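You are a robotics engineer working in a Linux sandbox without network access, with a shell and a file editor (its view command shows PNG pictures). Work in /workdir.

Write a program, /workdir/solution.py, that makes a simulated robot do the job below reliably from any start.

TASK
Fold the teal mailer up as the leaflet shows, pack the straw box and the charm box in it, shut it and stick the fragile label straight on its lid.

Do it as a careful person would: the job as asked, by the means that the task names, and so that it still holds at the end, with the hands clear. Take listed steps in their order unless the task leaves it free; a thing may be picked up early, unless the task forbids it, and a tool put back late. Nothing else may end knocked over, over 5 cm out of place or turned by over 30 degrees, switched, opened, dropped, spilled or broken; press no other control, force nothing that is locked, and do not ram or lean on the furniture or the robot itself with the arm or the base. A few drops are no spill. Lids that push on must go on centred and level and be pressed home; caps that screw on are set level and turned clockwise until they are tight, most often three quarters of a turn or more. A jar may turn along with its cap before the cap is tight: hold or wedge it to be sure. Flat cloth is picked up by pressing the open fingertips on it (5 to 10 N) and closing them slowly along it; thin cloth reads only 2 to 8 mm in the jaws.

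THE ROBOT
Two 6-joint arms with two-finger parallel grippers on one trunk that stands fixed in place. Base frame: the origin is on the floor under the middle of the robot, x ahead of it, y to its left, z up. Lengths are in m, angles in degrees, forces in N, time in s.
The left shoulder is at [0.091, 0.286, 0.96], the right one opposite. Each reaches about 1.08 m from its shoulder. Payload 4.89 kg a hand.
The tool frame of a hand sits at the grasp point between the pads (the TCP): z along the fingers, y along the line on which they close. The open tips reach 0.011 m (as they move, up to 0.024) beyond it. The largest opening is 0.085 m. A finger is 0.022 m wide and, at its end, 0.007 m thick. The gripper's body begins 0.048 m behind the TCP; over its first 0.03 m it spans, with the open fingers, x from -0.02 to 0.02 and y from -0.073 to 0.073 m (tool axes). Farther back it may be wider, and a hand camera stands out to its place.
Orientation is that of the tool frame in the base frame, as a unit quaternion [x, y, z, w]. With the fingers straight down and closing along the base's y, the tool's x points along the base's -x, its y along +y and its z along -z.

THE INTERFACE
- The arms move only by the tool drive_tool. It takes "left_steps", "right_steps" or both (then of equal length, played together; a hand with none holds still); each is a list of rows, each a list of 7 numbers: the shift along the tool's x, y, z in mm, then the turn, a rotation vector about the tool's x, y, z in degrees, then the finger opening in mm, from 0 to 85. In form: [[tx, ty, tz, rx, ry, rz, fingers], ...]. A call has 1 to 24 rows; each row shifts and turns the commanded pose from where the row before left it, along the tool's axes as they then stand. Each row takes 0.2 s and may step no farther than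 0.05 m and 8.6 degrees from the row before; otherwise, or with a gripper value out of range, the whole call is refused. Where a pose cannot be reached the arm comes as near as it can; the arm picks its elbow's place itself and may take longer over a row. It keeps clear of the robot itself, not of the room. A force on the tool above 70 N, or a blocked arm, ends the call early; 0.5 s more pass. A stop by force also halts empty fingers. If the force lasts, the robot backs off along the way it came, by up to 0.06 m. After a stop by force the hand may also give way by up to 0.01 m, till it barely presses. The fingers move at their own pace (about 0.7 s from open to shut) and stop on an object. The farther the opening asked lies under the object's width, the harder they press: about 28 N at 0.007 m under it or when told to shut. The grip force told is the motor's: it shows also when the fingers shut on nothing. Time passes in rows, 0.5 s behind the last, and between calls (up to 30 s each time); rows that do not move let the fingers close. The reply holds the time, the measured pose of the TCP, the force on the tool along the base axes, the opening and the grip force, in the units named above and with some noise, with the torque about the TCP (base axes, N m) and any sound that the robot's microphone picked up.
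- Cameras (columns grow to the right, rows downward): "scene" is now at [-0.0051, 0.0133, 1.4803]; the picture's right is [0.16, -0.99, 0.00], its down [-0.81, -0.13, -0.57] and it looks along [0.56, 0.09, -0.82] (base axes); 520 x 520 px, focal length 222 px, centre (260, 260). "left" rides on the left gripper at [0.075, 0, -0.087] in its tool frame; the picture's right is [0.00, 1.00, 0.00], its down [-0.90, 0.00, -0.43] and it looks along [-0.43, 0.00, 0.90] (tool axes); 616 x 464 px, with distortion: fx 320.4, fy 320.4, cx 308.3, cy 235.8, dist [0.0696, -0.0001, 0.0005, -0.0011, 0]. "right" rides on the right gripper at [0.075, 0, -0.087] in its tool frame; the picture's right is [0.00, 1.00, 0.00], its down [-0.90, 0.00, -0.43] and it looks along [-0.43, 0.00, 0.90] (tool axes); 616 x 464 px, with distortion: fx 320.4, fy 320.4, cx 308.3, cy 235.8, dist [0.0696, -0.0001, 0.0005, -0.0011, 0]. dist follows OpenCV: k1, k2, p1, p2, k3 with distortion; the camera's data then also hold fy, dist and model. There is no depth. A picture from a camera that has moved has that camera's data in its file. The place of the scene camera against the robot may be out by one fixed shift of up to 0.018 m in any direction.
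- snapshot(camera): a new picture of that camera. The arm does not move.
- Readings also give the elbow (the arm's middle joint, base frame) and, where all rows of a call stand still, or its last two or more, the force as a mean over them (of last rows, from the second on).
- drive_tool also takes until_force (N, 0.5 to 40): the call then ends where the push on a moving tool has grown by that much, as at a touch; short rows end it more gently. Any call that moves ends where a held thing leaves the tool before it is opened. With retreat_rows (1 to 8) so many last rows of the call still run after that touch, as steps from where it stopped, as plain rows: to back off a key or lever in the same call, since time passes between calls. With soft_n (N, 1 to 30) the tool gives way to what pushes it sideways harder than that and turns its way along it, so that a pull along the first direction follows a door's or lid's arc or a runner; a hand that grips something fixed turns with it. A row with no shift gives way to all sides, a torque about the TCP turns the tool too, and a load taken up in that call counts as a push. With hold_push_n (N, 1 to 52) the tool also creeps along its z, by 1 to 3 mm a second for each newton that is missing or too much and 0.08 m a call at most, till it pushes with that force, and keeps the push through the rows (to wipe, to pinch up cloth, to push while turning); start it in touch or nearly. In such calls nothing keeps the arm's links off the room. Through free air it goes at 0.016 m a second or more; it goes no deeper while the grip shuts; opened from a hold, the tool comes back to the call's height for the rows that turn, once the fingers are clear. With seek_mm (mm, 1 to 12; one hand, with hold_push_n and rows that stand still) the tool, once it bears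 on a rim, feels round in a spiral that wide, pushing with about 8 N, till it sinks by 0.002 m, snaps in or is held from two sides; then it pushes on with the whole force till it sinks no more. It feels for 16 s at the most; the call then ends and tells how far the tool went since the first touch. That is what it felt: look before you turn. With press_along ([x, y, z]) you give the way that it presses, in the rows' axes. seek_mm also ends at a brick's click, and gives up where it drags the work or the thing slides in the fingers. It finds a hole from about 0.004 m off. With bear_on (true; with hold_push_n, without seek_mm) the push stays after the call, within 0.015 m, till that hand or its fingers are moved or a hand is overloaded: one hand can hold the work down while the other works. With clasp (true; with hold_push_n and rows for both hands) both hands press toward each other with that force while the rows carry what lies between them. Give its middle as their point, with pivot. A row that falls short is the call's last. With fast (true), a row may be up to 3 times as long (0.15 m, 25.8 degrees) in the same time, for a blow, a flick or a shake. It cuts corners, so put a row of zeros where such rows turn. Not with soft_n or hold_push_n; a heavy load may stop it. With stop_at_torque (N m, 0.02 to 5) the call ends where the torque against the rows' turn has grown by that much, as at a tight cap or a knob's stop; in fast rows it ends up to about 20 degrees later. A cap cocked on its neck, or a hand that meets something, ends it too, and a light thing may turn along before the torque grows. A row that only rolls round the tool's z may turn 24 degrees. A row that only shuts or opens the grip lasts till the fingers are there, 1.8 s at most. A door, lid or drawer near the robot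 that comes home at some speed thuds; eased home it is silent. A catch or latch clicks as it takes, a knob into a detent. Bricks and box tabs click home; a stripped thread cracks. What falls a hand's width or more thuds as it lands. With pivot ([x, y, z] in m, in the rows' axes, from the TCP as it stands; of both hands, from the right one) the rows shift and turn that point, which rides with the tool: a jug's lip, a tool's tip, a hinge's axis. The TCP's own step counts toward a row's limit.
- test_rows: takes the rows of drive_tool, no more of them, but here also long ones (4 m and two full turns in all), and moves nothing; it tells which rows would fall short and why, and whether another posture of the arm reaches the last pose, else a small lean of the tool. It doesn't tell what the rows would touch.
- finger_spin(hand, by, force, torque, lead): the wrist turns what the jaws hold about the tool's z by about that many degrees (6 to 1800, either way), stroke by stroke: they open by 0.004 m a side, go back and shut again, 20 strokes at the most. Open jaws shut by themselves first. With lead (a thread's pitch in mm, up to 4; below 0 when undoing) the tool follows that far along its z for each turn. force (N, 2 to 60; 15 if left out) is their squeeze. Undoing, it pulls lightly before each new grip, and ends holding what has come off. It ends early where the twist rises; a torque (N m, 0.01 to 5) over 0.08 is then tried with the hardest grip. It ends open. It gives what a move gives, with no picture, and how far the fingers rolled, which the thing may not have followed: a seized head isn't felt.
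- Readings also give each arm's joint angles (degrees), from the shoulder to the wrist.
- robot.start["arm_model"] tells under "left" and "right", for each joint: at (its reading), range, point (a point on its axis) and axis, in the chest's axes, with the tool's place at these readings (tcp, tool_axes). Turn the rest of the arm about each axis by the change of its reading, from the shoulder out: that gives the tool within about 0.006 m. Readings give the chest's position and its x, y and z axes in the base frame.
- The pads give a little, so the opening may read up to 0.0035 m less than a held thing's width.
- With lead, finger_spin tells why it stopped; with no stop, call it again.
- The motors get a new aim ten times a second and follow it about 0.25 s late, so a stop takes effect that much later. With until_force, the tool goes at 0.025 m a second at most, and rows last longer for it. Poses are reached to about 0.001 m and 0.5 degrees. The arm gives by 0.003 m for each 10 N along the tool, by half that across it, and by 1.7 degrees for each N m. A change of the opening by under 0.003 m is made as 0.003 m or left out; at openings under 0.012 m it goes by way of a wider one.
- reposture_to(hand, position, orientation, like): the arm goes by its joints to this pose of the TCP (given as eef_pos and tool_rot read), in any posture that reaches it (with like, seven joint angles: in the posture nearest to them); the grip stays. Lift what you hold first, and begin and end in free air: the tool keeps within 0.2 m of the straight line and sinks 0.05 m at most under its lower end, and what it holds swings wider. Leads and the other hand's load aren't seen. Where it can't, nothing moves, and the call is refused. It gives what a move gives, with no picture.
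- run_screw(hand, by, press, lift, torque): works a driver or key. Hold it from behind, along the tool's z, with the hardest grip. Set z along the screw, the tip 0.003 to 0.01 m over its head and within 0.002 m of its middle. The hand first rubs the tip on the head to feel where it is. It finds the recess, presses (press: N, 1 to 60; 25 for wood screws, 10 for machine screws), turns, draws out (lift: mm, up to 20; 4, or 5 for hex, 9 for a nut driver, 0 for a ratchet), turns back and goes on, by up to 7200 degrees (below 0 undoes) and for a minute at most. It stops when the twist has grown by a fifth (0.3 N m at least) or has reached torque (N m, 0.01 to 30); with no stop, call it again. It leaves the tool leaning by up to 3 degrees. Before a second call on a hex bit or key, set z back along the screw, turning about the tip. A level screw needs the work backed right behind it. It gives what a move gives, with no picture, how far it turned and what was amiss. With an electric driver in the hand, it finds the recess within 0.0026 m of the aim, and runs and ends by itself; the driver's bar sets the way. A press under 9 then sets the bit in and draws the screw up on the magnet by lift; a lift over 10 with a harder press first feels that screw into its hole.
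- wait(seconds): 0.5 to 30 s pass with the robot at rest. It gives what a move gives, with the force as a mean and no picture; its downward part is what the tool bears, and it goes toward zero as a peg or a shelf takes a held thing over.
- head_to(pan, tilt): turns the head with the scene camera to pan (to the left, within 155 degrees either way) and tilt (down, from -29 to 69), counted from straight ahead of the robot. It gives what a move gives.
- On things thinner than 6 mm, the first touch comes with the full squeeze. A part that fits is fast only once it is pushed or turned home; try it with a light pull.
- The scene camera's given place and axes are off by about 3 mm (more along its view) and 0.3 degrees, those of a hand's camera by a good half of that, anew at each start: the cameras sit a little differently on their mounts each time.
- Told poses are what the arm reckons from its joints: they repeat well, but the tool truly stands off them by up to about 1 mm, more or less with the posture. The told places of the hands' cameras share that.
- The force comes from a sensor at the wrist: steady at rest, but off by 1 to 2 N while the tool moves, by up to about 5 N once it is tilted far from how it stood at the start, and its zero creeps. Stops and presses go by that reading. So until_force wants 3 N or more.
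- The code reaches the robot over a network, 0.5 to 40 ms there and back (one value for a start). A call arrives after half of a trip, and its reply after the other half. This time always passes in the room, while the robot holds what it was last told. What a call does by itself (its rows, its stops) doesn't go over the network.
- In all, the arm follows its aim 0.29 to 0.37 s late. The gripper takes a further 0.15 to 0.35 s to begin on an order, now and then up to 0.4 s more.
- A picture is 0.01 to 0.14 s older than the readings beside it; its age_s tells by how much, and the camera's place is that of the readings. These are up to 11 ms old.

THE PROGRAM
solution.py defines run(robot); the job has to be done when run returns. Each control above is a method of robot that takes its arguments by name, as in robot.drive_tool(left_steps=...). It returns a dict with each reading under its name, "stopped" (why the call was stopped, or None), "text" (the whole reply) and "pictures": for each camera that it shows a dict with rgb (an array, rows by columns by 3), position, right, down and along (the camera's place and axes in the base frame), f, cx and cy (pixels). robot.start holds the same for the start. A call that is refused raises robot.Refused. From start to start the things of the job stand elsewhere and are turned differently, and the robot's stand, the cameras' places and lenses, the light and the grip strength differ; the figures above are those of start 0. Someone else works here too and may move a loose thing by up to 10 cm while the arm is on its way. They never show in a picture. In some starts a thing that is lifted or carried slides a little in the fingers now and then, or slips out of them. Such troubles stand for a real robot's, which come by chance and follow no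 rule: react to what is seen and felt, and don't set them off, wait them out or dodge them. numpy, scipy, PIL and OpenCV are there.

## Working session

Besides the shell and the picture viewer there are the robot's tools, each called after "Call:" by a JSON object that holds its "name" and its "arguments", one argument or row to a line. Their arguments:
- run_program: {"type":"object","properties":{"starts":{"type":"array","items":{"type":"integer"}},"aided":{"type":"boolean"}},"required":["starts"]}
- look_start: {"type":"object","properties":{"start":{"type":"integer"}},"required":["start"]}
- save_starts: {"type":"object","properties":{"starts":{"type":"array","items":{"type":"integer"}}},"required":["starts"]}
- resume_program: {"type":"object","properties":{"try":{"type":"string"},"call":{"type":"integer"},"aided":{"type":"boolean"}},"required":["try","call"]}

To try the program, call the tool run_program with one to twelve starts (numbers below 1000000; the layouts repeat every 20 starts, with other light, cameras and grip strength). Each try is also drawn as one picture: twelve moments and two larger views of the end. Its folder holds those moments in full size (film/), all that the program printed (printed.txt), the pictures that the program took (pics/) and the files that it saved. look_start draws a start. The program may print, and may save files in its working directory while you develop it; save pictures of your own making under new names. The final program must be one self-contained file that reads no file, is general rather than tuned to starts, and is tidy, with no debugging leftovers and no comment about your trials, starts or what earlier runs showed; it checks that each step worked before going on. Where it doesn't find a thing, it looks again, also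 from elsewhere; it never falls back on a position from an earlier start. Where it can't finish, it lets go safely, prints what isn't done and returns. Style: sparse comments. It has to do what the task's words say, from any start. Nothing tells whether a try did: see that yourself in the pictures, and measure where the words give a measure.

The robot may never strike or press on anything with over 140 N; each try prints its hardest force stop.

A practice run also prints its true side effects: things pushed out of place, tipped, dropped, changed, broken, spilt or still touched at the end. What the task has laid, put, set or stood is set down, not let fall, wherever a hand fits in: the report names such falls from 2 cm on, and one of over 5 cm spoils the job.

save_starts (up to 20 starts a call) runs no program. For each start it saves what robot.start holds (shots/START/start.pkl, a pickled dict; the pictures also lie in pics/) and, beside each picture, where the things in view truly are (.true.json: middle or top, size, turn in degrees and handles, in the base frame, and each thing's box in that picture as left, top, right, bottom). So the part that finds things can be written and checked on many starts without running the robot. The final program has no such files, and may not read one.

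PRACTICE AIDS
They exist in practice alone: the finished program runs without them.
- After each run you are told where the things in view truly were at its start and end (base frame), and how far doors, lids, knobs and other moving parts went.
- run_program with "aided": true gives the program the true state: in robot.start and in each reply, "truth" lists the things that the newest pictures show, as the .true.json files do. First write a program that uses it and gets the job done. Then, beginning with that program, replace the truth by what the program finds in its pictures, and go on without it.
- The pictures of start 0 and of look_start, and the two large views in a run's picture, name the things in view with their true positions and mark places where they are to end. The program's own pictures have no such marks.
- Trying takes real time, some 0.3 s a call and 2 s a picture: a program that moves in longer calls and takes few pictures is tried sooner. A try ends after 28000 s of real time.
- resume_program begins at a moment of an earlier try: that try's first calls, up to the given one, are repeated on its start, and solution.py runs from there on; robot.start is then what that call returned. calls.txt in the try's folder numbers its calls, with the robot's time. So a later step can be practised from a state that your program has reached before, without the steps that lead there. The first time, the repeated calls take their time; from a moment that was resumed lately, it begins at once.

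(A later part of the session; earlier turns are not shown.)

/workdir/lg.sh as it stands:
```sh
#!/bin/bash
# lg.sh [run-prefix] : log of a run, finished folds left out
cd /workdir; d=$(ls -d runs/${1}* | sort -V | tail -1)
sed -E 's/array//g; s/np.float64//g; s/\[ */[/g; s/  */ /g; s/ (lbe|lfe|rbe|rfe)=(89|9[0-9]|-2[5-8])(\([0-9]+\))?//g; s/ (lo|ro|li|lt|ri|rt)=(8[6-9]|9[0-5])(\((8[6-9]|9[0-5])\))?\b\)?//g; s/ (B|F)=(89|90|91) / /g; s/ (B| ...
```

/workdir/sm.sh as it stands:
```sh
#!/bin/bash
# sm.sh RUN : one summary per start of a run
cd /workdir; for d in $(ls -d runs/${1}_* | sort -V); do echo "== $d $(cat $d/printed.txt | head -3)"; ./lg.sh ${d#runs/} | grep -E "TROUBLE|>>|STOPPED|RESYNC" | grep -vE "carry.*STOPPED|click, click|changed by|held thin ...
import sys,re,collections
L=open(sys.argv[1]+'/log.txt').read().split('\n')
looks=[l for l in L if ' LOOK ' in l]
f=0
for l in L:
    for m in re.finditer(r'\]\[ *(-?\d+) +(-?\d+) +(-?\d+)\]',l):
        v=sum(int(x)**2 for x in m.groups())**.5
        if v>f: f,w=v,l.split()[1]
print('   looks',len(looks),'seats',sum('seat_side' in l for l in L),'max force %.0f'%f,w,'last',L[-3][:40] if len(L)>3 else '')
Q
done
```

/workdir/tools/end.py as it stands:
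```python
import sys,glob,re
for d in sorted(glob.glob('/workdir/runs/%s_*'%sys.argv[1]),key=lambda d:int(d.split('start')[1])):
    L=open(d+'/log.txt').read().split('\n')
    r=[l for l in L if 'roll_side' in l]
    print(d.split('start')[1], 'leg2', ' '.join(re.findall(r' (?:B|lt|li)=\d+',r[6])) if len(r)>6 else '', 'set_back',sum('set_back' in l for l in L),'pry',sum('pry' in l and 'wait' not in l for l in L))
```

```bash
cd /workdir; python3 tools/end.py 086; ./sm.sh 086 | grep -vE "RESYNC" | cut -c1-130; ./lg.sh 086_start74 | sed -n '/SPOT charm box ((/,$p' | grep -vE "withdraw|view_from" | tail -n +2 | sed -E 's/ r\[[^|]*\|/ |/' | cut -c1-170 | head -30
```

```text
61 leg2  B=90  li=44  lt=84 set_back 1 pry 12
70 leg2  B=84  li=63  lt=69 set_back 3 pry 12
72 leg2  B=89  li=45  lt=85 set_back 1 pry 13
73 leg2  B=89  li=46  lt=83 set_back 1 pry 13
74 leg2  B=89  li=43  lt=83 set_back 1 pry 13
75 leg2  B=85  li=39  lt=90 set_back 3 pry 14
76 leg2  B=89  li=45  lt=90 set_back 1 pry 12
77 leg2  B=90  li=45  lt=84 set_back 2 pry 13
78 leg2  B=88  li=40  lt=86 set_back 1 pry 12
79 leg2  B=89  li=45  lt=79 set_back 1 pry 12
== runs/086_start61 
#216 TROUBLE Failed('the wall is not in the jaws') ['lock_side', 'roll_side']
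   looks 27 seats 8 max force 32 fold_back:984 last #358 LOOK label_on_lid:1489 moved [ 0.5 
== runs/086_start70 
   looks 27 seats 11 max force 33 fold_back:984 last #351 LOOK label_on_lid:1489 moved [0.8 0
== runs/086_start72 
   looks 25 seats 10 max force 30 fold_back:984 last #334 LOOK label_on_lid:1489 moved [0.7 0
== runs/086_start73 
   looks 25 seats 9 max force 31 fold_back:984 last #335 LOOK label_on_lid:1489 moved [-0.3 
== runs/086_start74 Stopped: the charm box was not found. Not done: packing, wings and tuck flap, shutting, label.
#259 TROUBLE Failed('the charm box does not go in') ['move_box']
 >> 284 left hand out of reach, approached as far as the arm can: row 20 (row 20: the arm would meet the other arm; short by 0.009
 >> 285 left hand out of reach, approached as far as the arm can: row 1 (row 1: the arm would meet the other arm; short by 0.012 m
#286 TROUBLE Failed('the charm box does not go in') ['move_box']
 >> 304 left hand out of reach, approached as far as the arm can: row 8 (row 8: joint 3 at its end (1 is at the shoulder); short b
#304 view_from:1291 STOPPED | l[-311 520 288][1 0 0] w0.0/26 r[226 -76 200][-1 0 0] w0.0/23 | [0 -1 0] -1 t0
 >> 307 left hand out of reach, approached as far as the arm can: row 8 (row 8: joint 3 at its end (1 is at the shoulder); short b
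#307 view_from:1291 STOPPED | l[-101 324 289][1 0 0] w0.0/25 r[226 -76 200][0 1 -1] w0.0/24 | [0 -1 0] -1 t0
#313 TROUBLE Failed('the charm box was not found') ['pack_boxes', 'pack', 'search', 'search']
   looks 20 seats 9 max force 29 fold_back:984 last #319 withdraw:734 | l[-206  -55  199][1 
== runs/086_start75 
   looks 27 seats 12 max force 30 fold_back:984 last #354 LOOK label_on_lid:1489 moved [1.4 0
== runs/086_start76 
#221 move_box:1353 STOPPED | l[-353 55 13][-2 1 2] w73.3/0 r[205 -55 200][-1 1 1] w0.0/30 | [1 -1 1]
   looks 26 seats 8 max force 30 fold_front:960 last #353 LOOK label_on_lid:1489 moved [0.9 0
== runs/086_start77 
#173 TROUBLE Failed('the wall is not in the jaws') ['lock_side', 'roll_side']
#251 TROUBLE Failed('the wall is not in the jaws') ['lock_side', 'roll_side']
   looks 28 seats 19 max force 31 fold_front:960 last #398 LOOK label_on_lid:1489 moved [ 0.2 
== runs/086_start78 
#248 TROUBLE Failed('the charm box is not in the jaws') ['move_box', 'carry']
   looks 26 seats 9 max force 30 fold_back:984 last #359 LOOK label_on_lid:1489 moved [ 1.  
== runs/086_start79 
   looks 25 seats 8 max force 30 fold_back:984 last #326 LOOK label_on_lid:1489 moved [ 2.4 
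#240 hover:1281 | l[-311 146 150][1 0 0] w85.1/0 | [1 -2 0] 1 t0
#241 search:1294 | l[-311 145 290][0 0 0] w85.1/0 | [1 -2 0] 1 t0
#249 search:1306 | l[-205 -57 200][0 0 0] w0.0/25 | [1 -2 0] 1 t0
#249 SEARCH charm box [-307.3 147.6 9.3] 25.6 [-5.2 -7.7] true (([-306.8, 147.9, 9.5]), 26.5, 0)
#250 hover:1277 | l[-319 148 79][0 0 1] w85.1/0 | [1 -2 0] 1 t0
#251 move_box:1352 | l[-311 148 30][0 0 1] w85.1/0 | [1 -2 0] 1 t0
#252 move_box:1353 | l[-308 147 8][0 0 0] w85.1/0 | [1 -2 0] 1 t0
#253 carry:1337 | l[-307 147 9][0 0 3] w70.5/22 | [1 -2 0] 1 t0
#254 carry:1337 | l[0 -21 85][0 0 0] w70.5/22 | [146 -61 0] 29 t0 L=2
#255 carry:1337 STOPPED | l[-1 -19 52][1 -1 0] w70.5/22 | [146 -61 0] 29 t0
#256 carry:1337 | l[-306 147 94][1 -1 0] w70.5/22 | [146 -62 0] 30 t0
#257 carry:1337 | l[-307 148 9][0 0 2] w70.5/22 | [146 -62 0] 30 t0
#258 lower:1348 | l[-307 148 11][0 0 0] w78.1/0 | [146 -62 0] 30 t0
#259 lower:1349 | l[-321 144 110][1 0 0] w78.1/0 | [146 -62 0] 30 t0
#259 TROUBLE Failed('the charm box does not go in') ['move_box']
#269 LOOK pack:1389 moved [145.3 -60.3] 29.3 err [0 -1 0] sup ['259/260', '41/42', '99/102'] 1.8s | L=4(1)(86)(93)
#270 search:1294 | l[-303 176 291][0 0 0] w0.0/23 | [0 -1 0]
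#278 search:1306 | l[-205 -55 200][1 0 0] w0.0/24 | [0 -1 0]
#278 SEARCH charm box [-292. 402.5 10. ] -4.3 [0. 0.] true (([-292.9, 403.5, 9.5]), -3.8, 0)
#279 hover:1277 | l[-292 403 81][0 0 0] w85.1/0 | [0 -1 0]
#280 SPOT charm box (([-292.9, 403.3, 0. ]), -3.3) true (([-292.9, 403.5, 9.5]), -3.8, 0)
#281 move_box:1352 | l[-292 404 31][1 -1 0] w85.1/0 | [0 -1 0]
#282 move_box:1353 | l[-292 404 9][1 -1 0] w85.1/0 | [0 -1 0]
#283 carry:1337 | l[-292 404 8][0 0 0] w69.2/19 | [0 -1 0]
 >> 284 left hand out of reach, approached as far as the arm can: row 20 (row 20: the arm would meet the other arm; short by 0.009 m and 0.0 degrees)
#284 carry:1337 STOPPED | l[-8 -21 85][0 0 -1] w69.2/19 | [0 -1 0]
 >> 285 left hand out of reach, approached as far as the arm can: row 1 (row 1: the arm would meet the other arm; short by 0.012 m and 0.0 degrees)
#285 carry:1337 STOPPED | l[-8 -21 85][0 0 0] w69.2/19 | [0 -1 0]
#286 carry:1337 STOPPED | l[-73 78 68][0 -1 1] w69.2/19 | [-17 27 14] -1 t12 L=-2
#286 TROUBLE Failed('the charm box does not go in') ['move_box']
```

```bash
cd /workdir && f(){ sed -E 's/array//g; s/np.float64//g; s/\[ */[/g; s/  */ /g; s/sup \[[^]]*\]//; s/ (rbe|rfe|lfe|lbe|rw|lw)=[-0-9()]*//g' runs/$1/log.txt; }; f 086_start61 | grep -B4 "TROUBLE" | sed -E 's/ l\[[^w]*w[^ ]*//' | cut -c1-150; f 086_start77 | grep -m1 -B4 "TROUBLE" | sed -E 's/ r\[[^|]*\|/ |/' | cut -c1-150; f 086_start76 | grep -B2 -m1 TROUBLE | cut -c1-190; f 086_start70 | grep -E "set_back|square_back|let_go" | sed -n '/set_back/,$p' | head -9 | sed -E 's/ r\[[^|]*\|/ |/' | cut -c1-130;  f 086_start74 | grep -E "SPOT charm" | head -3
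```

```text
#213 roll_side:1156 | r[97 -5 24][1 0 0] w27.2/2 | [0 1 1] 1 t0 F=90 li=87 lo=90 lt=94 ri=56 ro=90 rt=99
#214 roll_side:1157 | r[98 -5 25][3 0 1] w27.7/2 | [1 1 2] 1 t0 F=90 li=87 lo=90 lt=94 ri=59 ro=90 rt=99
#215 roll_side:1158 | r[104 -5 27][-3 -2 2] w19.3/16 | [3 0 3] 1 t1 F=90 li=86 lo=90 lt=94 ri=89 ro=90 rt=79
#216 roll_side:1159 | r[105 -5 26][2 -1 1] w15.7/13 | [2 0 2] 1 t0 F=90 li=86 lo=90 lt=94 ri=98 ro=90 rt=74
#216 TROUBLE Failed('the wall is not in the jaws') ['lock_side', 'roll_side']
#170 roll_side:1156 | l[-97 -5 24][0 0 0] w27.2/2 | [0 -1 1] -0 t0 B=90 F=91 li=57 lo=90 lt=98
#171 roll_side:1157 | l[-98 -5 24][-3 0 0] w27.9/3 | [0 -1 2] -0 t0 B=90 F=91 li=60 lo=90 lt=99
#172 roll_side:1158 | l[-104 -5 27][2 -2 1] w19.6/16 | [-3 -2 2] -0 t1 B=90 F=90 li=88 lo=90 lt=79
#173 roll_side:1159 | l[-105 -5 25][-1 0 2] w15.2/17 | [-2 -2 1] -0 t0 B=90 F=90 li=98 lo=89 lt=74
#173 TROUBLE Failed('the wall is not in the jaws') ['lock_side', 'roll_side']
#220 move_box:1352 | l[-353 55 30][0 -1 2] w73.3/0 r[205 -55 200][-1 1 1] w0.0/30 | [1 -1 1] -0 t0 F=90 li=87 lo=90 lt=93 ri=86 ro=90 rt=94
#221 move_box:1353 STOPPED | l[-353 55 13][-2 1 2] w73.3/0 r[205 -55 200][-1 1 1] w0.0/30 | [1 -1 1] -0 t0 F=90 li=87 lo=90 lt=93 ri=86 ro=90 rt=94
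#221 TROUBLE Failed("stopped in row 1 (left hand): the force on the tool changed by as much as was asked; the commanded pose now lies on the row's line, as far along as the tool got") ['move
#148 set_back:1060 | l[-38 70 221][0 0 0] w2.9/38 | [-1 -1 1] -0 t0 B=89 F=91
#150 let_go:719 | l[-199 0 289][0 1 0] w44.8/0 | [-1 -1 2] -0 t0 B=87 F=91
#154 LOOK square_back:1534 moved [-0. -0.2] 0.1 err [-1 -1 2] -0 t0  0.6s | B=86 F=90 li=26
#158 set_back:1060 | l[-38 69 221][-1 1 -1] w2.9/39 | [-1 -1 2] -0 t0 B=89 F=92
#160 let_go:719 | l[-198 0 290][-1 0 0] w44.8/0 | [-1 -1 2] -0 t0 B=87 F=91
#165 LOOK square_back:1534 moved [-0. 0.2] -0.0 err [0 -1 2] -0 t0  0.6s | B=86 F=91 li=26
#169 set_back:1060 | l[-40 70 223][-1 0 -1] w2.9/38 | [0 -1 2] -0 t0 B=89 F=91
#171 let_go:719 | l[-201 -1 290][0 0 0] w44.8/0 | [0 -1 2] -0 t0 B=87 F=91
#175 LOOK square_back:1534 moved [-0. 0.2] 0.0 err [0 -1 2] -0 t0  0.7s | B=86 F=90 li=26
#239 SPOT charm box (([-307.3, 148.7, 0. ]), 26.2) true (([-306.8, 147.9, 9.5]), 26.5, 0)
#280 SPOT charm box (([-292.9, 403.3, 0. ]), -3.3) true (([-292.9, 403.5, 9.5]), -3.8, 0)
```

```bash
cd /workdir && wc -l src/*.py && cat src/a_core.py src/b_card.py
```

```text
  173 src/a_core.py
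   64 src/b_card.py
  355 src/c_sight.py
  160 src/d_job.py
  144 src/e_place.py
  370 src/f_fold.py
  227 src/g_pack.py
  123 src/h_main.py
 1616 total
"""Folds the teal mailer, packs both boxes, shuts it and labels it. Lengths are in mm, angles in degrees."""
import re

import cv2
import numpy as np
from scipy import ndimage
from scipy.optimize import least_squares
from scipy.spatial.transform import Rotation

HANDS = ("left", "right")
SIGN = {"left": -1, "right": 1}
OTHER = {"left": "right", "right": "left"}
X, Y, Z = np.eye(3)


class Failed(Exception):
    pass


def vec(*values):
    return np.array(values, float)


def unit(v):
    return np.asarray(v, float) / np.linalg.norm(v)


def sin(angle):
    return np.sin(np.radians(angle))


def cos(angle):
    return np.cos(np.radians(angle))


def wrap(angle, period=360):
    return (angle + period / 2) % period - period / 2


def turn(axis, angle):
    return Rotation.from_rotvec(unit(axis) * angle, degrees=True).as_matrix()


def tool(right=0, front=0, roll=0):
    """Tool axes in a work frame: fingers down, camera in front, then rolled, and leaning right and to the front."""
    upright = np.column_stack([-Y, -X, -Z])
    lean = Rotation.from_rotvec([front, right, 0], degrees=True).as_matrix()
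    return lean @ turn(Z, roll) @ upright


def tip_length(opening):
    """How far the fingertips reach beyond the TCP."""
    return np.sqrt(57.5 ** 2 - (opening / 2 - 5.7) ** 2) - 33


class Frame:
    """Work frame on the table: x to the right and y away from the robot when yaw is -90."""

    def __init__(self, origin, yaw, tilt=(0, 0)):
        self.origin, self.yaw, self.tilt = vec(*origin), float(yaw), vec(*tilt)
        self.axes = turn(Z, yaw) @ Rotation.from_rotvec([*tilt, 0], degrees=True).as_matrix()

    def world(self, point):
        return self.origin + np.asarray(point, float) @ self.axes.T

    def local(self, point):
        return (np.asarray(point, float) - self.origin) @ self.axes

    def pose(self, point, axes, opening=0, contact=(0, 0, 0)):
        """Hand pose that puts `contact` (tool axes, from between the fingertips) on `point`."""
        rot = self.axes @ axes
        return self.world(point) - rot @ (vec(*contact) + tip_length(opening) * Z), rot, opening


class Rig:
    """Keeps the commanded poses and turns waypoints into rows."""

    def __init__(self, robot):
        self.robot = robot
        self.reply = robot.start
        self.short = False
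        self.clicks = 0
        self.aim = {h: (*self.pose(h), min(85.0, self.opening(h))) for h in HANDS}

    def pose(self, hand):
        return 1000 * vec(*self.reply[hand + "_eef_pos"]), Rotation.from_quat(self.reply[hand + "_tool_rot"]).as_matrix()

    def opening(self, hand):
        return 1000 * self.reply[hand + "_gripper_width"]

    def force(self, hand):
        return vec(*self.reply[hand + "_ft_force"])

    def squeeze(self, hand):
        return self.reply[hand + "_gripper_force"]

    def tip(self, hand):
        place, rot = self.pose(hand)
        return place + rot[:, 2] * tip_length(self.opening(hand))

    def _note(self, reply):
        self.reply = reply
        self.clicks += sum(line.count("click") for line in reply["text"].splitlines() if line.startswith("heard"))

    def wait(self, seconds=0.5):
        self._note(self.robot.wait(seconds=seconds))

    def picture(self, camera):
        return self.robot.snapshot(camera=camera)["pictures"][camera]

    def _steps(self, paths, step, twist):
        steps = {h: [self.aim[h]] for h in paths}
        for legs in zip(*paths.values()):
            spans, count = {}, 1
            for hand, (place, rot, opening) in zip(paths, legs):
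                start, start_rot, _ = steps[hand][-1]
                swing = Rotation.from_matrix(start_rot.T @ rot).as_rotvec()
                spans[hand] = start, start_rot, place - start, swing, opening
                count = max(count, np.linalg.norm(place - start) / step, np.degrees(np.linalg.norm(swing)) / twist)
            count = int(np.ceil(count - 1e-6))
            for hand, (start, start_rot, shift, swing, opening) in spans.items():
                for part in np.arange(1, count + 1) / count:
                    rot = start_rot @ Rotation.from_rotvec(swing * part).as_matrix()
                    steps[hand].append((start + shift * part, rot, opening))
        return steps

    @staticmethod
    def _rows(steps):
        return [[*map(float, ra.T @ (pb - pa)), *map(float, Rotation.from_matrix(ra.T @ rb).as_rotvec(degrees=True)),
                 float(opening)] for (pa, ra, _), (pb, rb, opening) in zip(steps, steps[1:])]

    def move(self, paths, step=40, twist=8, carrying=False, **options):
        """Drives each hand through its pose or list of poses; tells whether the way was gone to its end."""
        paths = {h: p if isinstance(p, list) else [p] for h, p in paths.items()}
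        steps = self._steps(paths, step, twist)
        count = len(next(iter(steps.values()))) - 1
        for first in range(0, count, 24):
            part = {h: s[first:first + 25] for h, s in steps.items()}
            self._note(self.robot.drive_tool(**{h + "_steps": self._rows(s) for h, s in part.items()}, **options))
            self.aim.update({h: s[-1] for h, s in part.items()})
            stopped, meant = self.reply["stopped"], dict(self.aim)
            short = [h for h in paths if h + " hand out of reach" in self.reply["text"]]
            self.settle(*(HANDS if stopped else paths if "hold_push_n" in options else short))
            self.short = bool(short)
            if stopped and "held thing left" in stopped and not carrying and not short:
                # card that gives way between the jaws reads like a lost load
                done = min(count, first + int(re.search(r"row (\d+)", stopped).group(1)))
                rest = {h: steps[h][done:] if h in steps else [meant[h]] * (count + 1 - done) for h in HANDS}
                return self.move(rest, step, twist, **options)
            if stopped or short:
                return False
        return True

    def settle(self, *hands):
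        for hand in hands:
            self.aim[hand] = (*self.pose(hand), self.aim[hand][2])

    def astray(self, hand):
        (place, rot), aim = self.pose(hand), self.aim[hand]
        return np.linalg.norm(place - aim[0]) > 1.3 or Rotation.from_matrix(rot.T @ aim[1]).magnitude() > 0.012

    def resync(self, hands):
        """Takes up where free hands stand, as a stop under load leaves their commanded pose uncertain."""
        if any(map(self.astray, hands)):
            self.wait()
            self.settle(*filter(self.astray, hands))

    def shifted(self, hand, shift, opening=None):
        place, rot, now = self.aim[hand]
        return place + shift, rot, now if opening is None else opening

    def grip(self, hand, opening):
        self.move({hand: self.shifted(hand, 0 * Z, opening)})
CARD = 3.0
FINGER = np.array([(x, y * half, -back) for back, half in [(0, 3.8), *((b, 7.5) for b in range(2, 40))]
                   for x in (-11, 11) for y in (-1, 1)])


def mirrored(outline):
    return [*outline, *((-x, y) for x, y in reversed(outline))]


def blank():
    """Panels of the flat mailer: parent, a point on the crease, the way the panel lies from it, and its outline."""
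    panels = {"floor": (None, (0, 0), Y, mirrored([(108.3, -66.5), (108.3, 66.5)])),
              "front": ("floor", (0, -66.5), -Y, mirrored([(11, -131.5), (104.8, -131.5), (104.8, -66.5)])),
              "back": ("floor", (0, 66.5), Y, mirrored([(104.8, 66.5), (104.8, 131.5)])),
              "lid": ("back", (0, 131.5), Y, mirrored([(97.3, 131.5), (97.3, 261.2)])),
              "tuck": ("lid", (0, 261.2), Y, mirrored([(93, 261.2), (93, 300), (87, 314), (73, 320)]))}
    for side in HANDS:
        g = SIGN[side]
        flaps = {"outer": ("floor", 108.3, [(108.3, -68), (173.3, -68), (173.3, 68), (108.3, 68)]),
                 "top": (side + " outer", 173.3, [(173.3, -68), (180, -68), (180, 68), (173.3, 68)]),
                 "inner": (side + " top", 180, [(180, -63), (243.5, -61), (243.5, 61), (180, 63)]),
                 "wing": ("lid", 97.3, [(97.3, 133), (112, 137), (126, 147), (141, 164), (154, 187), (154, 235),
                                        (97.3, 255.5)])}
        for wall, end in (("front", -1), ("back", 1)):
            ear = [(104.8, 69), (168, 69), (168, 113), (143, 127), (104.8, 130)]
            flaps[wall + " ear"] = (wall, 104.8, [(x, end * y) for x, y in ear])
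        for name, (parent, crease, outline) in flaps.items():
            panels[side + " " + name] = (parent, (g * crease, 0), g * X, [(g * x, y) for x, y in outline])
    return panels


PANELS = blank()


def spread(angles):
    """For each panel, the turn and shift that take its flat points (z from mid-card) into the mailer's frame."""
    placed = {None: (np.eye(3), CARD / 2 * Z)}
    for name, (parent, crease, out, _) in PANELS.items():
        rot, shift = placed[parent]
        fold, pivot = turn(np.cross(out, Z), angles.get(name, 0)), vec(*crease, 0)
        placed[name] = rot @ fold, shift + rot @ (pivot - fold @ pivot)
    return placed


class Crease:
    """A fold line and the panel beyond it, which lies along `out` when flat and folds toward `up`."""

    def __init__(self, base, out, reach, half, up=Z):
        self.base, self.out, self.up, self.reach, self.half = vec(*base), out, up, reach, half
        self.along = np.cross(up, out)
        self.along *= np.sign(self.along @ (1, 1, 9))

    def axes(self, angle):
        return np.array([self.out * cos(angle) + self.up * sin(angle), self.along,
                         self.up * cos(angle) - self.out * sin(angle)])

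    def behind(self, angle, radius, offset, axes, gap=0):
        """Where the shut fingertips stand when they touch the panel's outer face at that fold angle."""
        panel = self.axes(angle)
        points = FINGER @ axes.T @ panel.T + (radius, offset, 0)
        under = (points[:, 0] <= self.reach) & (np.abs(points[:, 1]) <= self.half)
        height = points[under, 2].max() if under.any() else 0
        return self.base + vec(radius, offset, -CARD / 2 - gap - height) @ panel
```

```bash
cd /workdir && cat src/g_pack.py src/h_main.py
```

```text
GRASPS = {"straw box": (-90, 45, -6), "charm box": (0, 70, -17)}
BESIDE = vec(-215, -25, 0)


def hover(job, hand, name, waypoints, via=()):
    """Goes over the thing and looks at it from there, till it is found where it was thought to be."""
    for _ in range(4):
        before = job.things[name]
        job.drive({hand: [*via, *(before.pose(*w) for w in waypoints)]})
        frame = before if before.tilt.any() else spot(job, name, [job.view(hand)])
        if frame and np.linalg.norm(frame.origin - before.origin) < 15 and abs(wrap(frame.yaw - before.yaw, 180)) < 12:
            return frame
        job.drive({hand: before.pose(*waypoints[0])})
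        search(job, hand, name)
    raise Failed(f"the {name} does not lie still")


def search(job, hand, name):
    """Finds a thing from high above its last place or around it, fixes its pose from two sides, and goes to the perch."""
    rig, level = job.rig, foot(job, name) + 15 * (name != "label")

    def view_from(place, x, y):
        rig.move({hand: Frame((*place[:2], job.frame.origin[2]), -90).pose((x, y, 290), UPRIGHT)})
        return job.view(hand)

    job.drive({hand: rig.shifted(hand, (job.frame.origin[2] + 290 - rig.tip(hand)[2]) * Z)})
    last, found = job.things[name].origin, None
    for inward, y in ((0, 20), (110, -70), (-100, 130), (230, 20), (-110, -70)):
        views = view_from(last, -SIGN[hand] * inward, y), job.view("scene")
        roughs = [rough.origin for view in views for _, rough in candidates(view, name, level)
                  if np.linalg.norm(rough.origin - last) < 300]
        if roughs:
            near = min(roughs, key=lambda origin: np.linalg.norm(origin - last))
            for reach in (80, 45):
                found = found or triangulate([view_from(near, x, 30) for x in (-reach, reach)], name, near)
        if found:
            break
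    job.go({hand: [perch(hand, 290), perch(hand)]})
    if not found:
        raise Failed(f"the {name} was not found")
    flat = name == "label" or np.linalg.norm(found.tilt) < 9 and found.origin[2] < foot(job, name) + 10
    job.things[name] = Frame((*found.origin[:2], foot(job, name)), found.yaw) if flat else found


def extent(job, name):
    """Least and greatest x and y of a thing, in the mailer's frame."""
    points = job.frame.local(job.things[name].world(block(THINGS[name][1])))
    return points.min(0)[:2], points.max(0)[:2]


def in_mailer(job, name):
    return (np.abs(job.frame.local(job.things[name].origin)[:2]) < (100, 65)).all()


def move_box(job, name):
    """Takes a box by two sides and sets it down on the mailer's floor, or back where it was if that way is blocked."""
    hand, rig = "left", job.rig
    azimuth, width, y = GRASPS[name]
    axes = leaning(0, azimuth)
    frame = hover(job, hand, name, [((0, 0, up), axes, min(85, width + 28)) for up in (150, 80)],
                  [job.frame.pose(BESIDE + 150 * Z, axes, width)])
    inside = in_mailer(job, name)
    wide = min(85, width + (9 if inside else 28))

    def held(where, *point):
        return *where.pose(point, axes, width)[:2], width - 8

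    def carry(poses, **options):
        arrived = rig.move({hand: poses}, carrying=True, **options)
        if abs(rig.opening(hand) - width) > 5:
            job.things[name] = Frame((*rig.tip(hand)[:2], foot(job, name)), job.frame.yaw)
            raise Failed(f"the {name} is not in the jaws")
        return arrived

    def lower(where, x, y, z):
        """Lowers the box till it stands, and lets go only if that is about at the foreseen height."""
        carry([held(where, x, y, z - 1)], until_force=4)
        if where.local(rig.tip(hand))[2] > z + 12:
            return False
        rig.grip(hand, width + 8)
        job.go({hand: [((x, y - 2, 35), axes, width + 8), ((x, y - 5, 110), axes, width + 8)]}, where)
        return True

    job.go({hand: [((0, 0, up), axes, wide) for up in ((80, 80) if inside else (55, 30))]}, frame)
    job.go({hand: ((0, 0, 8), axes, wide)}, frame, until_force=6)
    carry([held(frame, 0, 0, 8)] * 2)
    if inside or frame.tilt.any():
        way = [held(Frame((*frame.origin[:2], job.frame.origin[2]), frame.yaw), 0, 0, 92)]
    else:
        way = [held(frame, 0, 0, 45), *(held(job.frame, *BESIDE[:2], up) for up in (45, 88))]
    if carry([*way, held(job.frame, -60, y - 12, 88), held(job.frame, 0, y - 3, 85)]) and lower(job.frame, 0, y, 11):
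        return
    carry([held(job.frame, 0, y - 5, 95), *way[::-1]])
    lower(frame, 0, 0, 8)
    raise Failed(f"the {name} does not go in")


def nudge(job):
    """Pushes the straw box toward the back wall to make room in front of it."""
    y, axes = max(-51, extent(job, "straw box")[0][1] - 16), tool(front=-6)
    job.go({"left": [((0, y + up / 10, 11 + up), axes, 45) for up in (140, 100, 70)]})
    job.go({"left": ((0, y, 11), axes, 45)}, until_force=6)
    job.go({"left": ((0, 3, 11), tool(front=6), 45)}, step=8)
    job.go({"left": [((0, -8, 11), UPRIGHT, 45), ((0, -20, 130), UPRIGHT, 45)]})


def peek(job, name):
    """Looks for a box in the mailer; tells whether it lies clear of where the lid's flaps will come down."""
    job.go({"left": ((20, -25, 190), leaning(0, -90), 0)})
    if not spot(job, name, job.look()[1:]):
        return False
    low, high = extent(job, name)
    return (low > (-86, -49)).all() and (high < (86, 68)).all()


def pack(job, name):
    for _ in range(4):
        trouble = job.attempt(move_box, name)
        if not trouble and peek(job, name):
            return
        job.look()
        search(job, "left", name)
    if job.things[name].tilt.any() or not peek(job, name):
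        raise Failed(f"the {name} is not packed ({trouble or 'it is not seen in its place'})")


def make_room(job):
    for _ in range(3):
        job.attempt(nudge)
        if peek(job, "straw box") and extent(job, "straw box")[0][1] > 7:
            return
    raise Failed("the straw box is not at the back")


PEELER = leaning(60, 90, -90)
LABEL_AT = 20
HANGING = np.array([(36, 41, -5), (25, -22, 13), (10, -46, 1), (-54, -45, -30), (-38, 40, -51)])


def holds_label(job):
    return 0.15 < job.rig.opening("right") < 2


def peel(job):
    """Pinches the label's overhanging corner and lifts it off the feeder."""
    hand = "right"
    frame = hover(job, hand, "label", [((0, 20, up), UPRIGHT, 0) for up in (170, 130)])

    def at(opening=0, out=0, shift=(0, 0, 0)):
        return vec(15, -36, 0.5) + shift - (14 + out) * PEELER[:, 2], PEELER, opening

    job.go({hand: [((80, -60, 125), leaning(20, 90, -90), 42), at(46, 70, (0, -15, 45))]}, frame)
    job.go({hand: [at(46, 55, (0, -5, 10)), at(46, 35), at(46)]}, frame, until_force=7)
    job.go({hand: [at(opening) for opening in (25, 12, 0, 0)]}, frame)
    if job.rig.opening(hand) > 2:
        raise Failed("the jaws hold more than the label")
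    job.go({hand: [at(0, -0.5), at(shift=3 * Z), at(shift=25 * Z)]}, frame, step=4, carrying=True, until_force=8)
    job.go({hand: [at(shift=70 * Z), at(shift=(0, -10, 80))]}, frame, step=10, carrying=True)


def over_lid(angle, opening=0, out=0, up=0):
    """Where the jaws hold the label when its far edge is on the lid and the rest rises at that angle."""
    point = vec(LABEL_AT - 45 + 60 * cos(angle), -36, LID_TOP + 1 + 60 * sin(angle) + up)
    return point - (14 + out) * PEELER[:, 2], PEELER, opening


def line_up(job):
    """Holds the label over the lid and shifts it till it is seen to hang square; gives the frame to lay it in."""
    frame = job.frame
    wanted = Frame(frame.world(over_lid(40, out=-14, up=30)[0] * (1, 0, 1)), frame.yaw)
    for _ in range(4):
        job.go({"left": ((-70, 10, 200), leaning(20, -90, 160), 0)}, carrying=True)
        job.go({"right": over_lid(40, up=30)}, frame, carrying=True)
        view = job.view("left")
        seen = best_match(matched([(view, pixels)], HANGING, wanted) for pixels in patches(oranges(view)) if len(pixels) > 3000)
        if not seen:
            if not holds_label(job):
                raise Failed("the label is not in the jaws")
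            break
        swing = wanted.yaw - seen.yaw
        frame = Frame(wanted.origin + turn(Z, swing) @ (frame.origin - seen.origin), frame.yaw + swing)
        if abs(swing) < 3 and np.linalg.norm(seen.origin - wanted.origin) < 5:
            break
    return frame


def lay(job, frame):
    """Sets the label's drooping far edge on the lid, lays the rest down, and pins it while the jaws draw out."""
    presser = leaning(25, -90)
    job.go({"right": [over_lid(40, up=10), *arc(over_lid, 40, 0, 5)]}, frame, step=6)
    job.go({"left": [((-70, 0, 190), presser, 0), *(((LABEL_AT - 12, 0, LID_TOP + up), presser, 0) for up in (42, 12, 5, 0))]})
    job.go({"right": [over_lid(0, 9, out, 3) for out in (0, 0, 10, 25, 50)]}, frame)
    job.go({"left": ((LABEL_AT - 12, 0, LID_TOP + 30), presser, 0), "right": perch("right")})


def stick_label(job):
    if not holds_label(job):
        peel(job)
    lay(job, line_up(job))


def rub_down(job):
    """Presses the label on, dab by dab, as wiping would drag the box along."""
    axes = leaning(0, -90)

    def dab(x, y, depth):
        return [((LABEL_AT + x, y, LID_TOP + up), axes, 0) for up in (14, 3, -depth / 2, -depth, -depth, -depth, 3, 14)]

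    job.go({"left": dab(0, 0, 4)[:2]})
    zero = job.force("left")
    job.go({"left": dab(0, 0, 4)[2:4]})
    depth = 4 + np.clip((10 - (job.force("left") - zero)[2]) / 2.2, -4, 4)
    places = (0, 0), (-30, 0), (-30, 30), (0, 30), (30, 30), (30, 0), (30, -30), (0, -30), (-30, -30)
    job.go({"left": [waypoint for place in places for waypoint in dab(*place, depth)] + [((LABEL_AT, 0, 150), axes, 0)]})


def label_on_lid(job):
    job.go({"left": ((LABEL_AT + 30, 0, 190), leaning(0, -90), 0)})
    above = job.view("left")
    job.park()
    for view in (above, *job.look()[::-1]):
        label = locate(view, "label", job.frame.origin[2] + LID_TOP)
        if label and (np.abs(job.frame.local(label.origin)[:2]) < (60, 28)).all():
            return label
    return None


def fold_to(job, joint, step, likely, least, scan, **others):
    job.ensure(f"the {joint} is not folded", step, lambda: job.angle(joint) >= least, {joint: (likely, *scan), **others})


def bring_to_edge(job):
    for _ in range(3):
        job.ensure("the mailer is not at the table's edge", [slide], lambda: in_place(job))
        if calibrate(job):
            return
    raise Failed("the cameras do not agree")


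def stand_walls(job):
    def ears(wall, likely):
        return {f"{hand} {wall} ear": (likely, -50, 10) for hand in HANDS}

    fold_to(job, "back", [break_back], 25, 15, (0, 40))
    fold_to(job, "back", [raise_back], 67, 55, (0, 80))
    fold_to(job, "front", [fold_front], 80, 73, (0, 105), **ears("front", -3))
    fold_to(job, "back", [fold_back], 91, 80, (55, 105), **ears("back", -28))


def fold_ears(job):
    for hand in ("right", "left"):
        for wall in ("front", "back"):
            fold_to(job, f"{hand} {wall} ear", [fold_ear, hand, wall], 94, 84, (-45, 120))


def lift_side(job, hand):
    (hold_front if hand == "left" else hold_side)(job, OTHER[hand])
    pry(job, hand, -56 if hand == "left" else 0)


def square_back(job):
    """Leaning back, the back wall raises its ears into the side wall's way; leaning forward, it lowers the wings into it."""
    for _ in range(3):
        if "back" not in job.locked and not 87.5 < job.angle("back") < 90.5:
            job.attempt(set_back, "left", 89)
            job.look({"back": (89, 75, 98)})


def lock_side(job, hand, clicks):
    (hold_front if hand == "left" else hold_side)(job, OTHER[hand])
    roll_side(job, hand)
    seat_side(job, hand, clicks)


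def fold_side(job, hand):
    clicks = job.rig.clicks + 2
    for _ in range(3):
        if lies_flat(job, hand):
            fold_to(job, f"{hand} inner", [lift_side, hand], 25, 18, (0, 50))
        square_back(job)
        trouble = job.attempt(lock_side, hand, clicks)
        if job.rig.clicks >= clicks:
            return
        job.look(*({"back": (89, 75, 98), **{joint: (angle, 0, 95) for joint, angle in zip(side(hand), shape)}}
                   for shape in ((0, 0, 20), (50, 45, 55), (90, 90, 90))))
    raise Failed(f"the {hand} side is not locked ({trouble or 'its tabs did not click'})")


def fold_sides(job):
    for hand in HANDS:
        fold_side(job, hand)
        job.locked.update(zip(side(hand), (89.6, 91, 88.5)), front=90, back=89.5)
        job.locked.update({f"{hand} {wall} ear": 89.6 for wall in ("front", "back")})
        job.let_go(OTHER[hand])
        job.park()
        job.look()


def pack_boxes(job):
    pack(job, "straw box")
    make_room(job)
    pack(job, "charm box")
    job.park(230)
    job.look()


def fold_lid_flaps(job):
    for hand in ("right", "left"):
        fold_to(job, f"{hand} wing", [fold_wing, hand], 98, 82, (0, 120))
    fold_to(job, "tuck", [fold_tuck], 67, 48, (0, 90))


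def shut_lid(job):
    for _ in range(3):
        trouble = job.attempt(shut)
        if not trouble:
            job.locked.update(lid=90.5, tuck=89)
            job.look()
            return
        job.look({"lid": (45, 0, 90), "tuck": (75, 45, 110)})
    raise Failed(f"the lid is not shut ({trouble})")


def label_lid(job):
    for _ in range(4):
        trouble = job.attempt(stick_label)
        if not trouble or label_on_lid(job):
            break
    else:
        raise Failed(f"the label is not on the lid ({trouble})")
    rub_down(job)
    label = label_on_lid(job)
    if not label or abs(wrap(label.yaw - job.frame.yaw, 90)) > 5:
        raise Failed("the label is not seen straight on the lid")


STAGES = [("finding the things", survey), ("squaring the mailer up", bring_to_edge), ("front and back wall", stand_walls),
          ("ears", fold_ears), ("side walls", fold_sides), ("packing", pack_boxes), ("wings and tuck flap", fold_lid_flaps),
          ("shutting", shut_lid), ("label", label_lid)]


def run(robot):
    job = Job(robot)
    for index, (_, stage) in enumerate(STAGES):
        trouble = job.attempt(stage)
        if trouble:
            print(f"Stopped: {trouble}. Not done: {', '.join(name for name, _ in STAGES[index:])}.")
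            return
```

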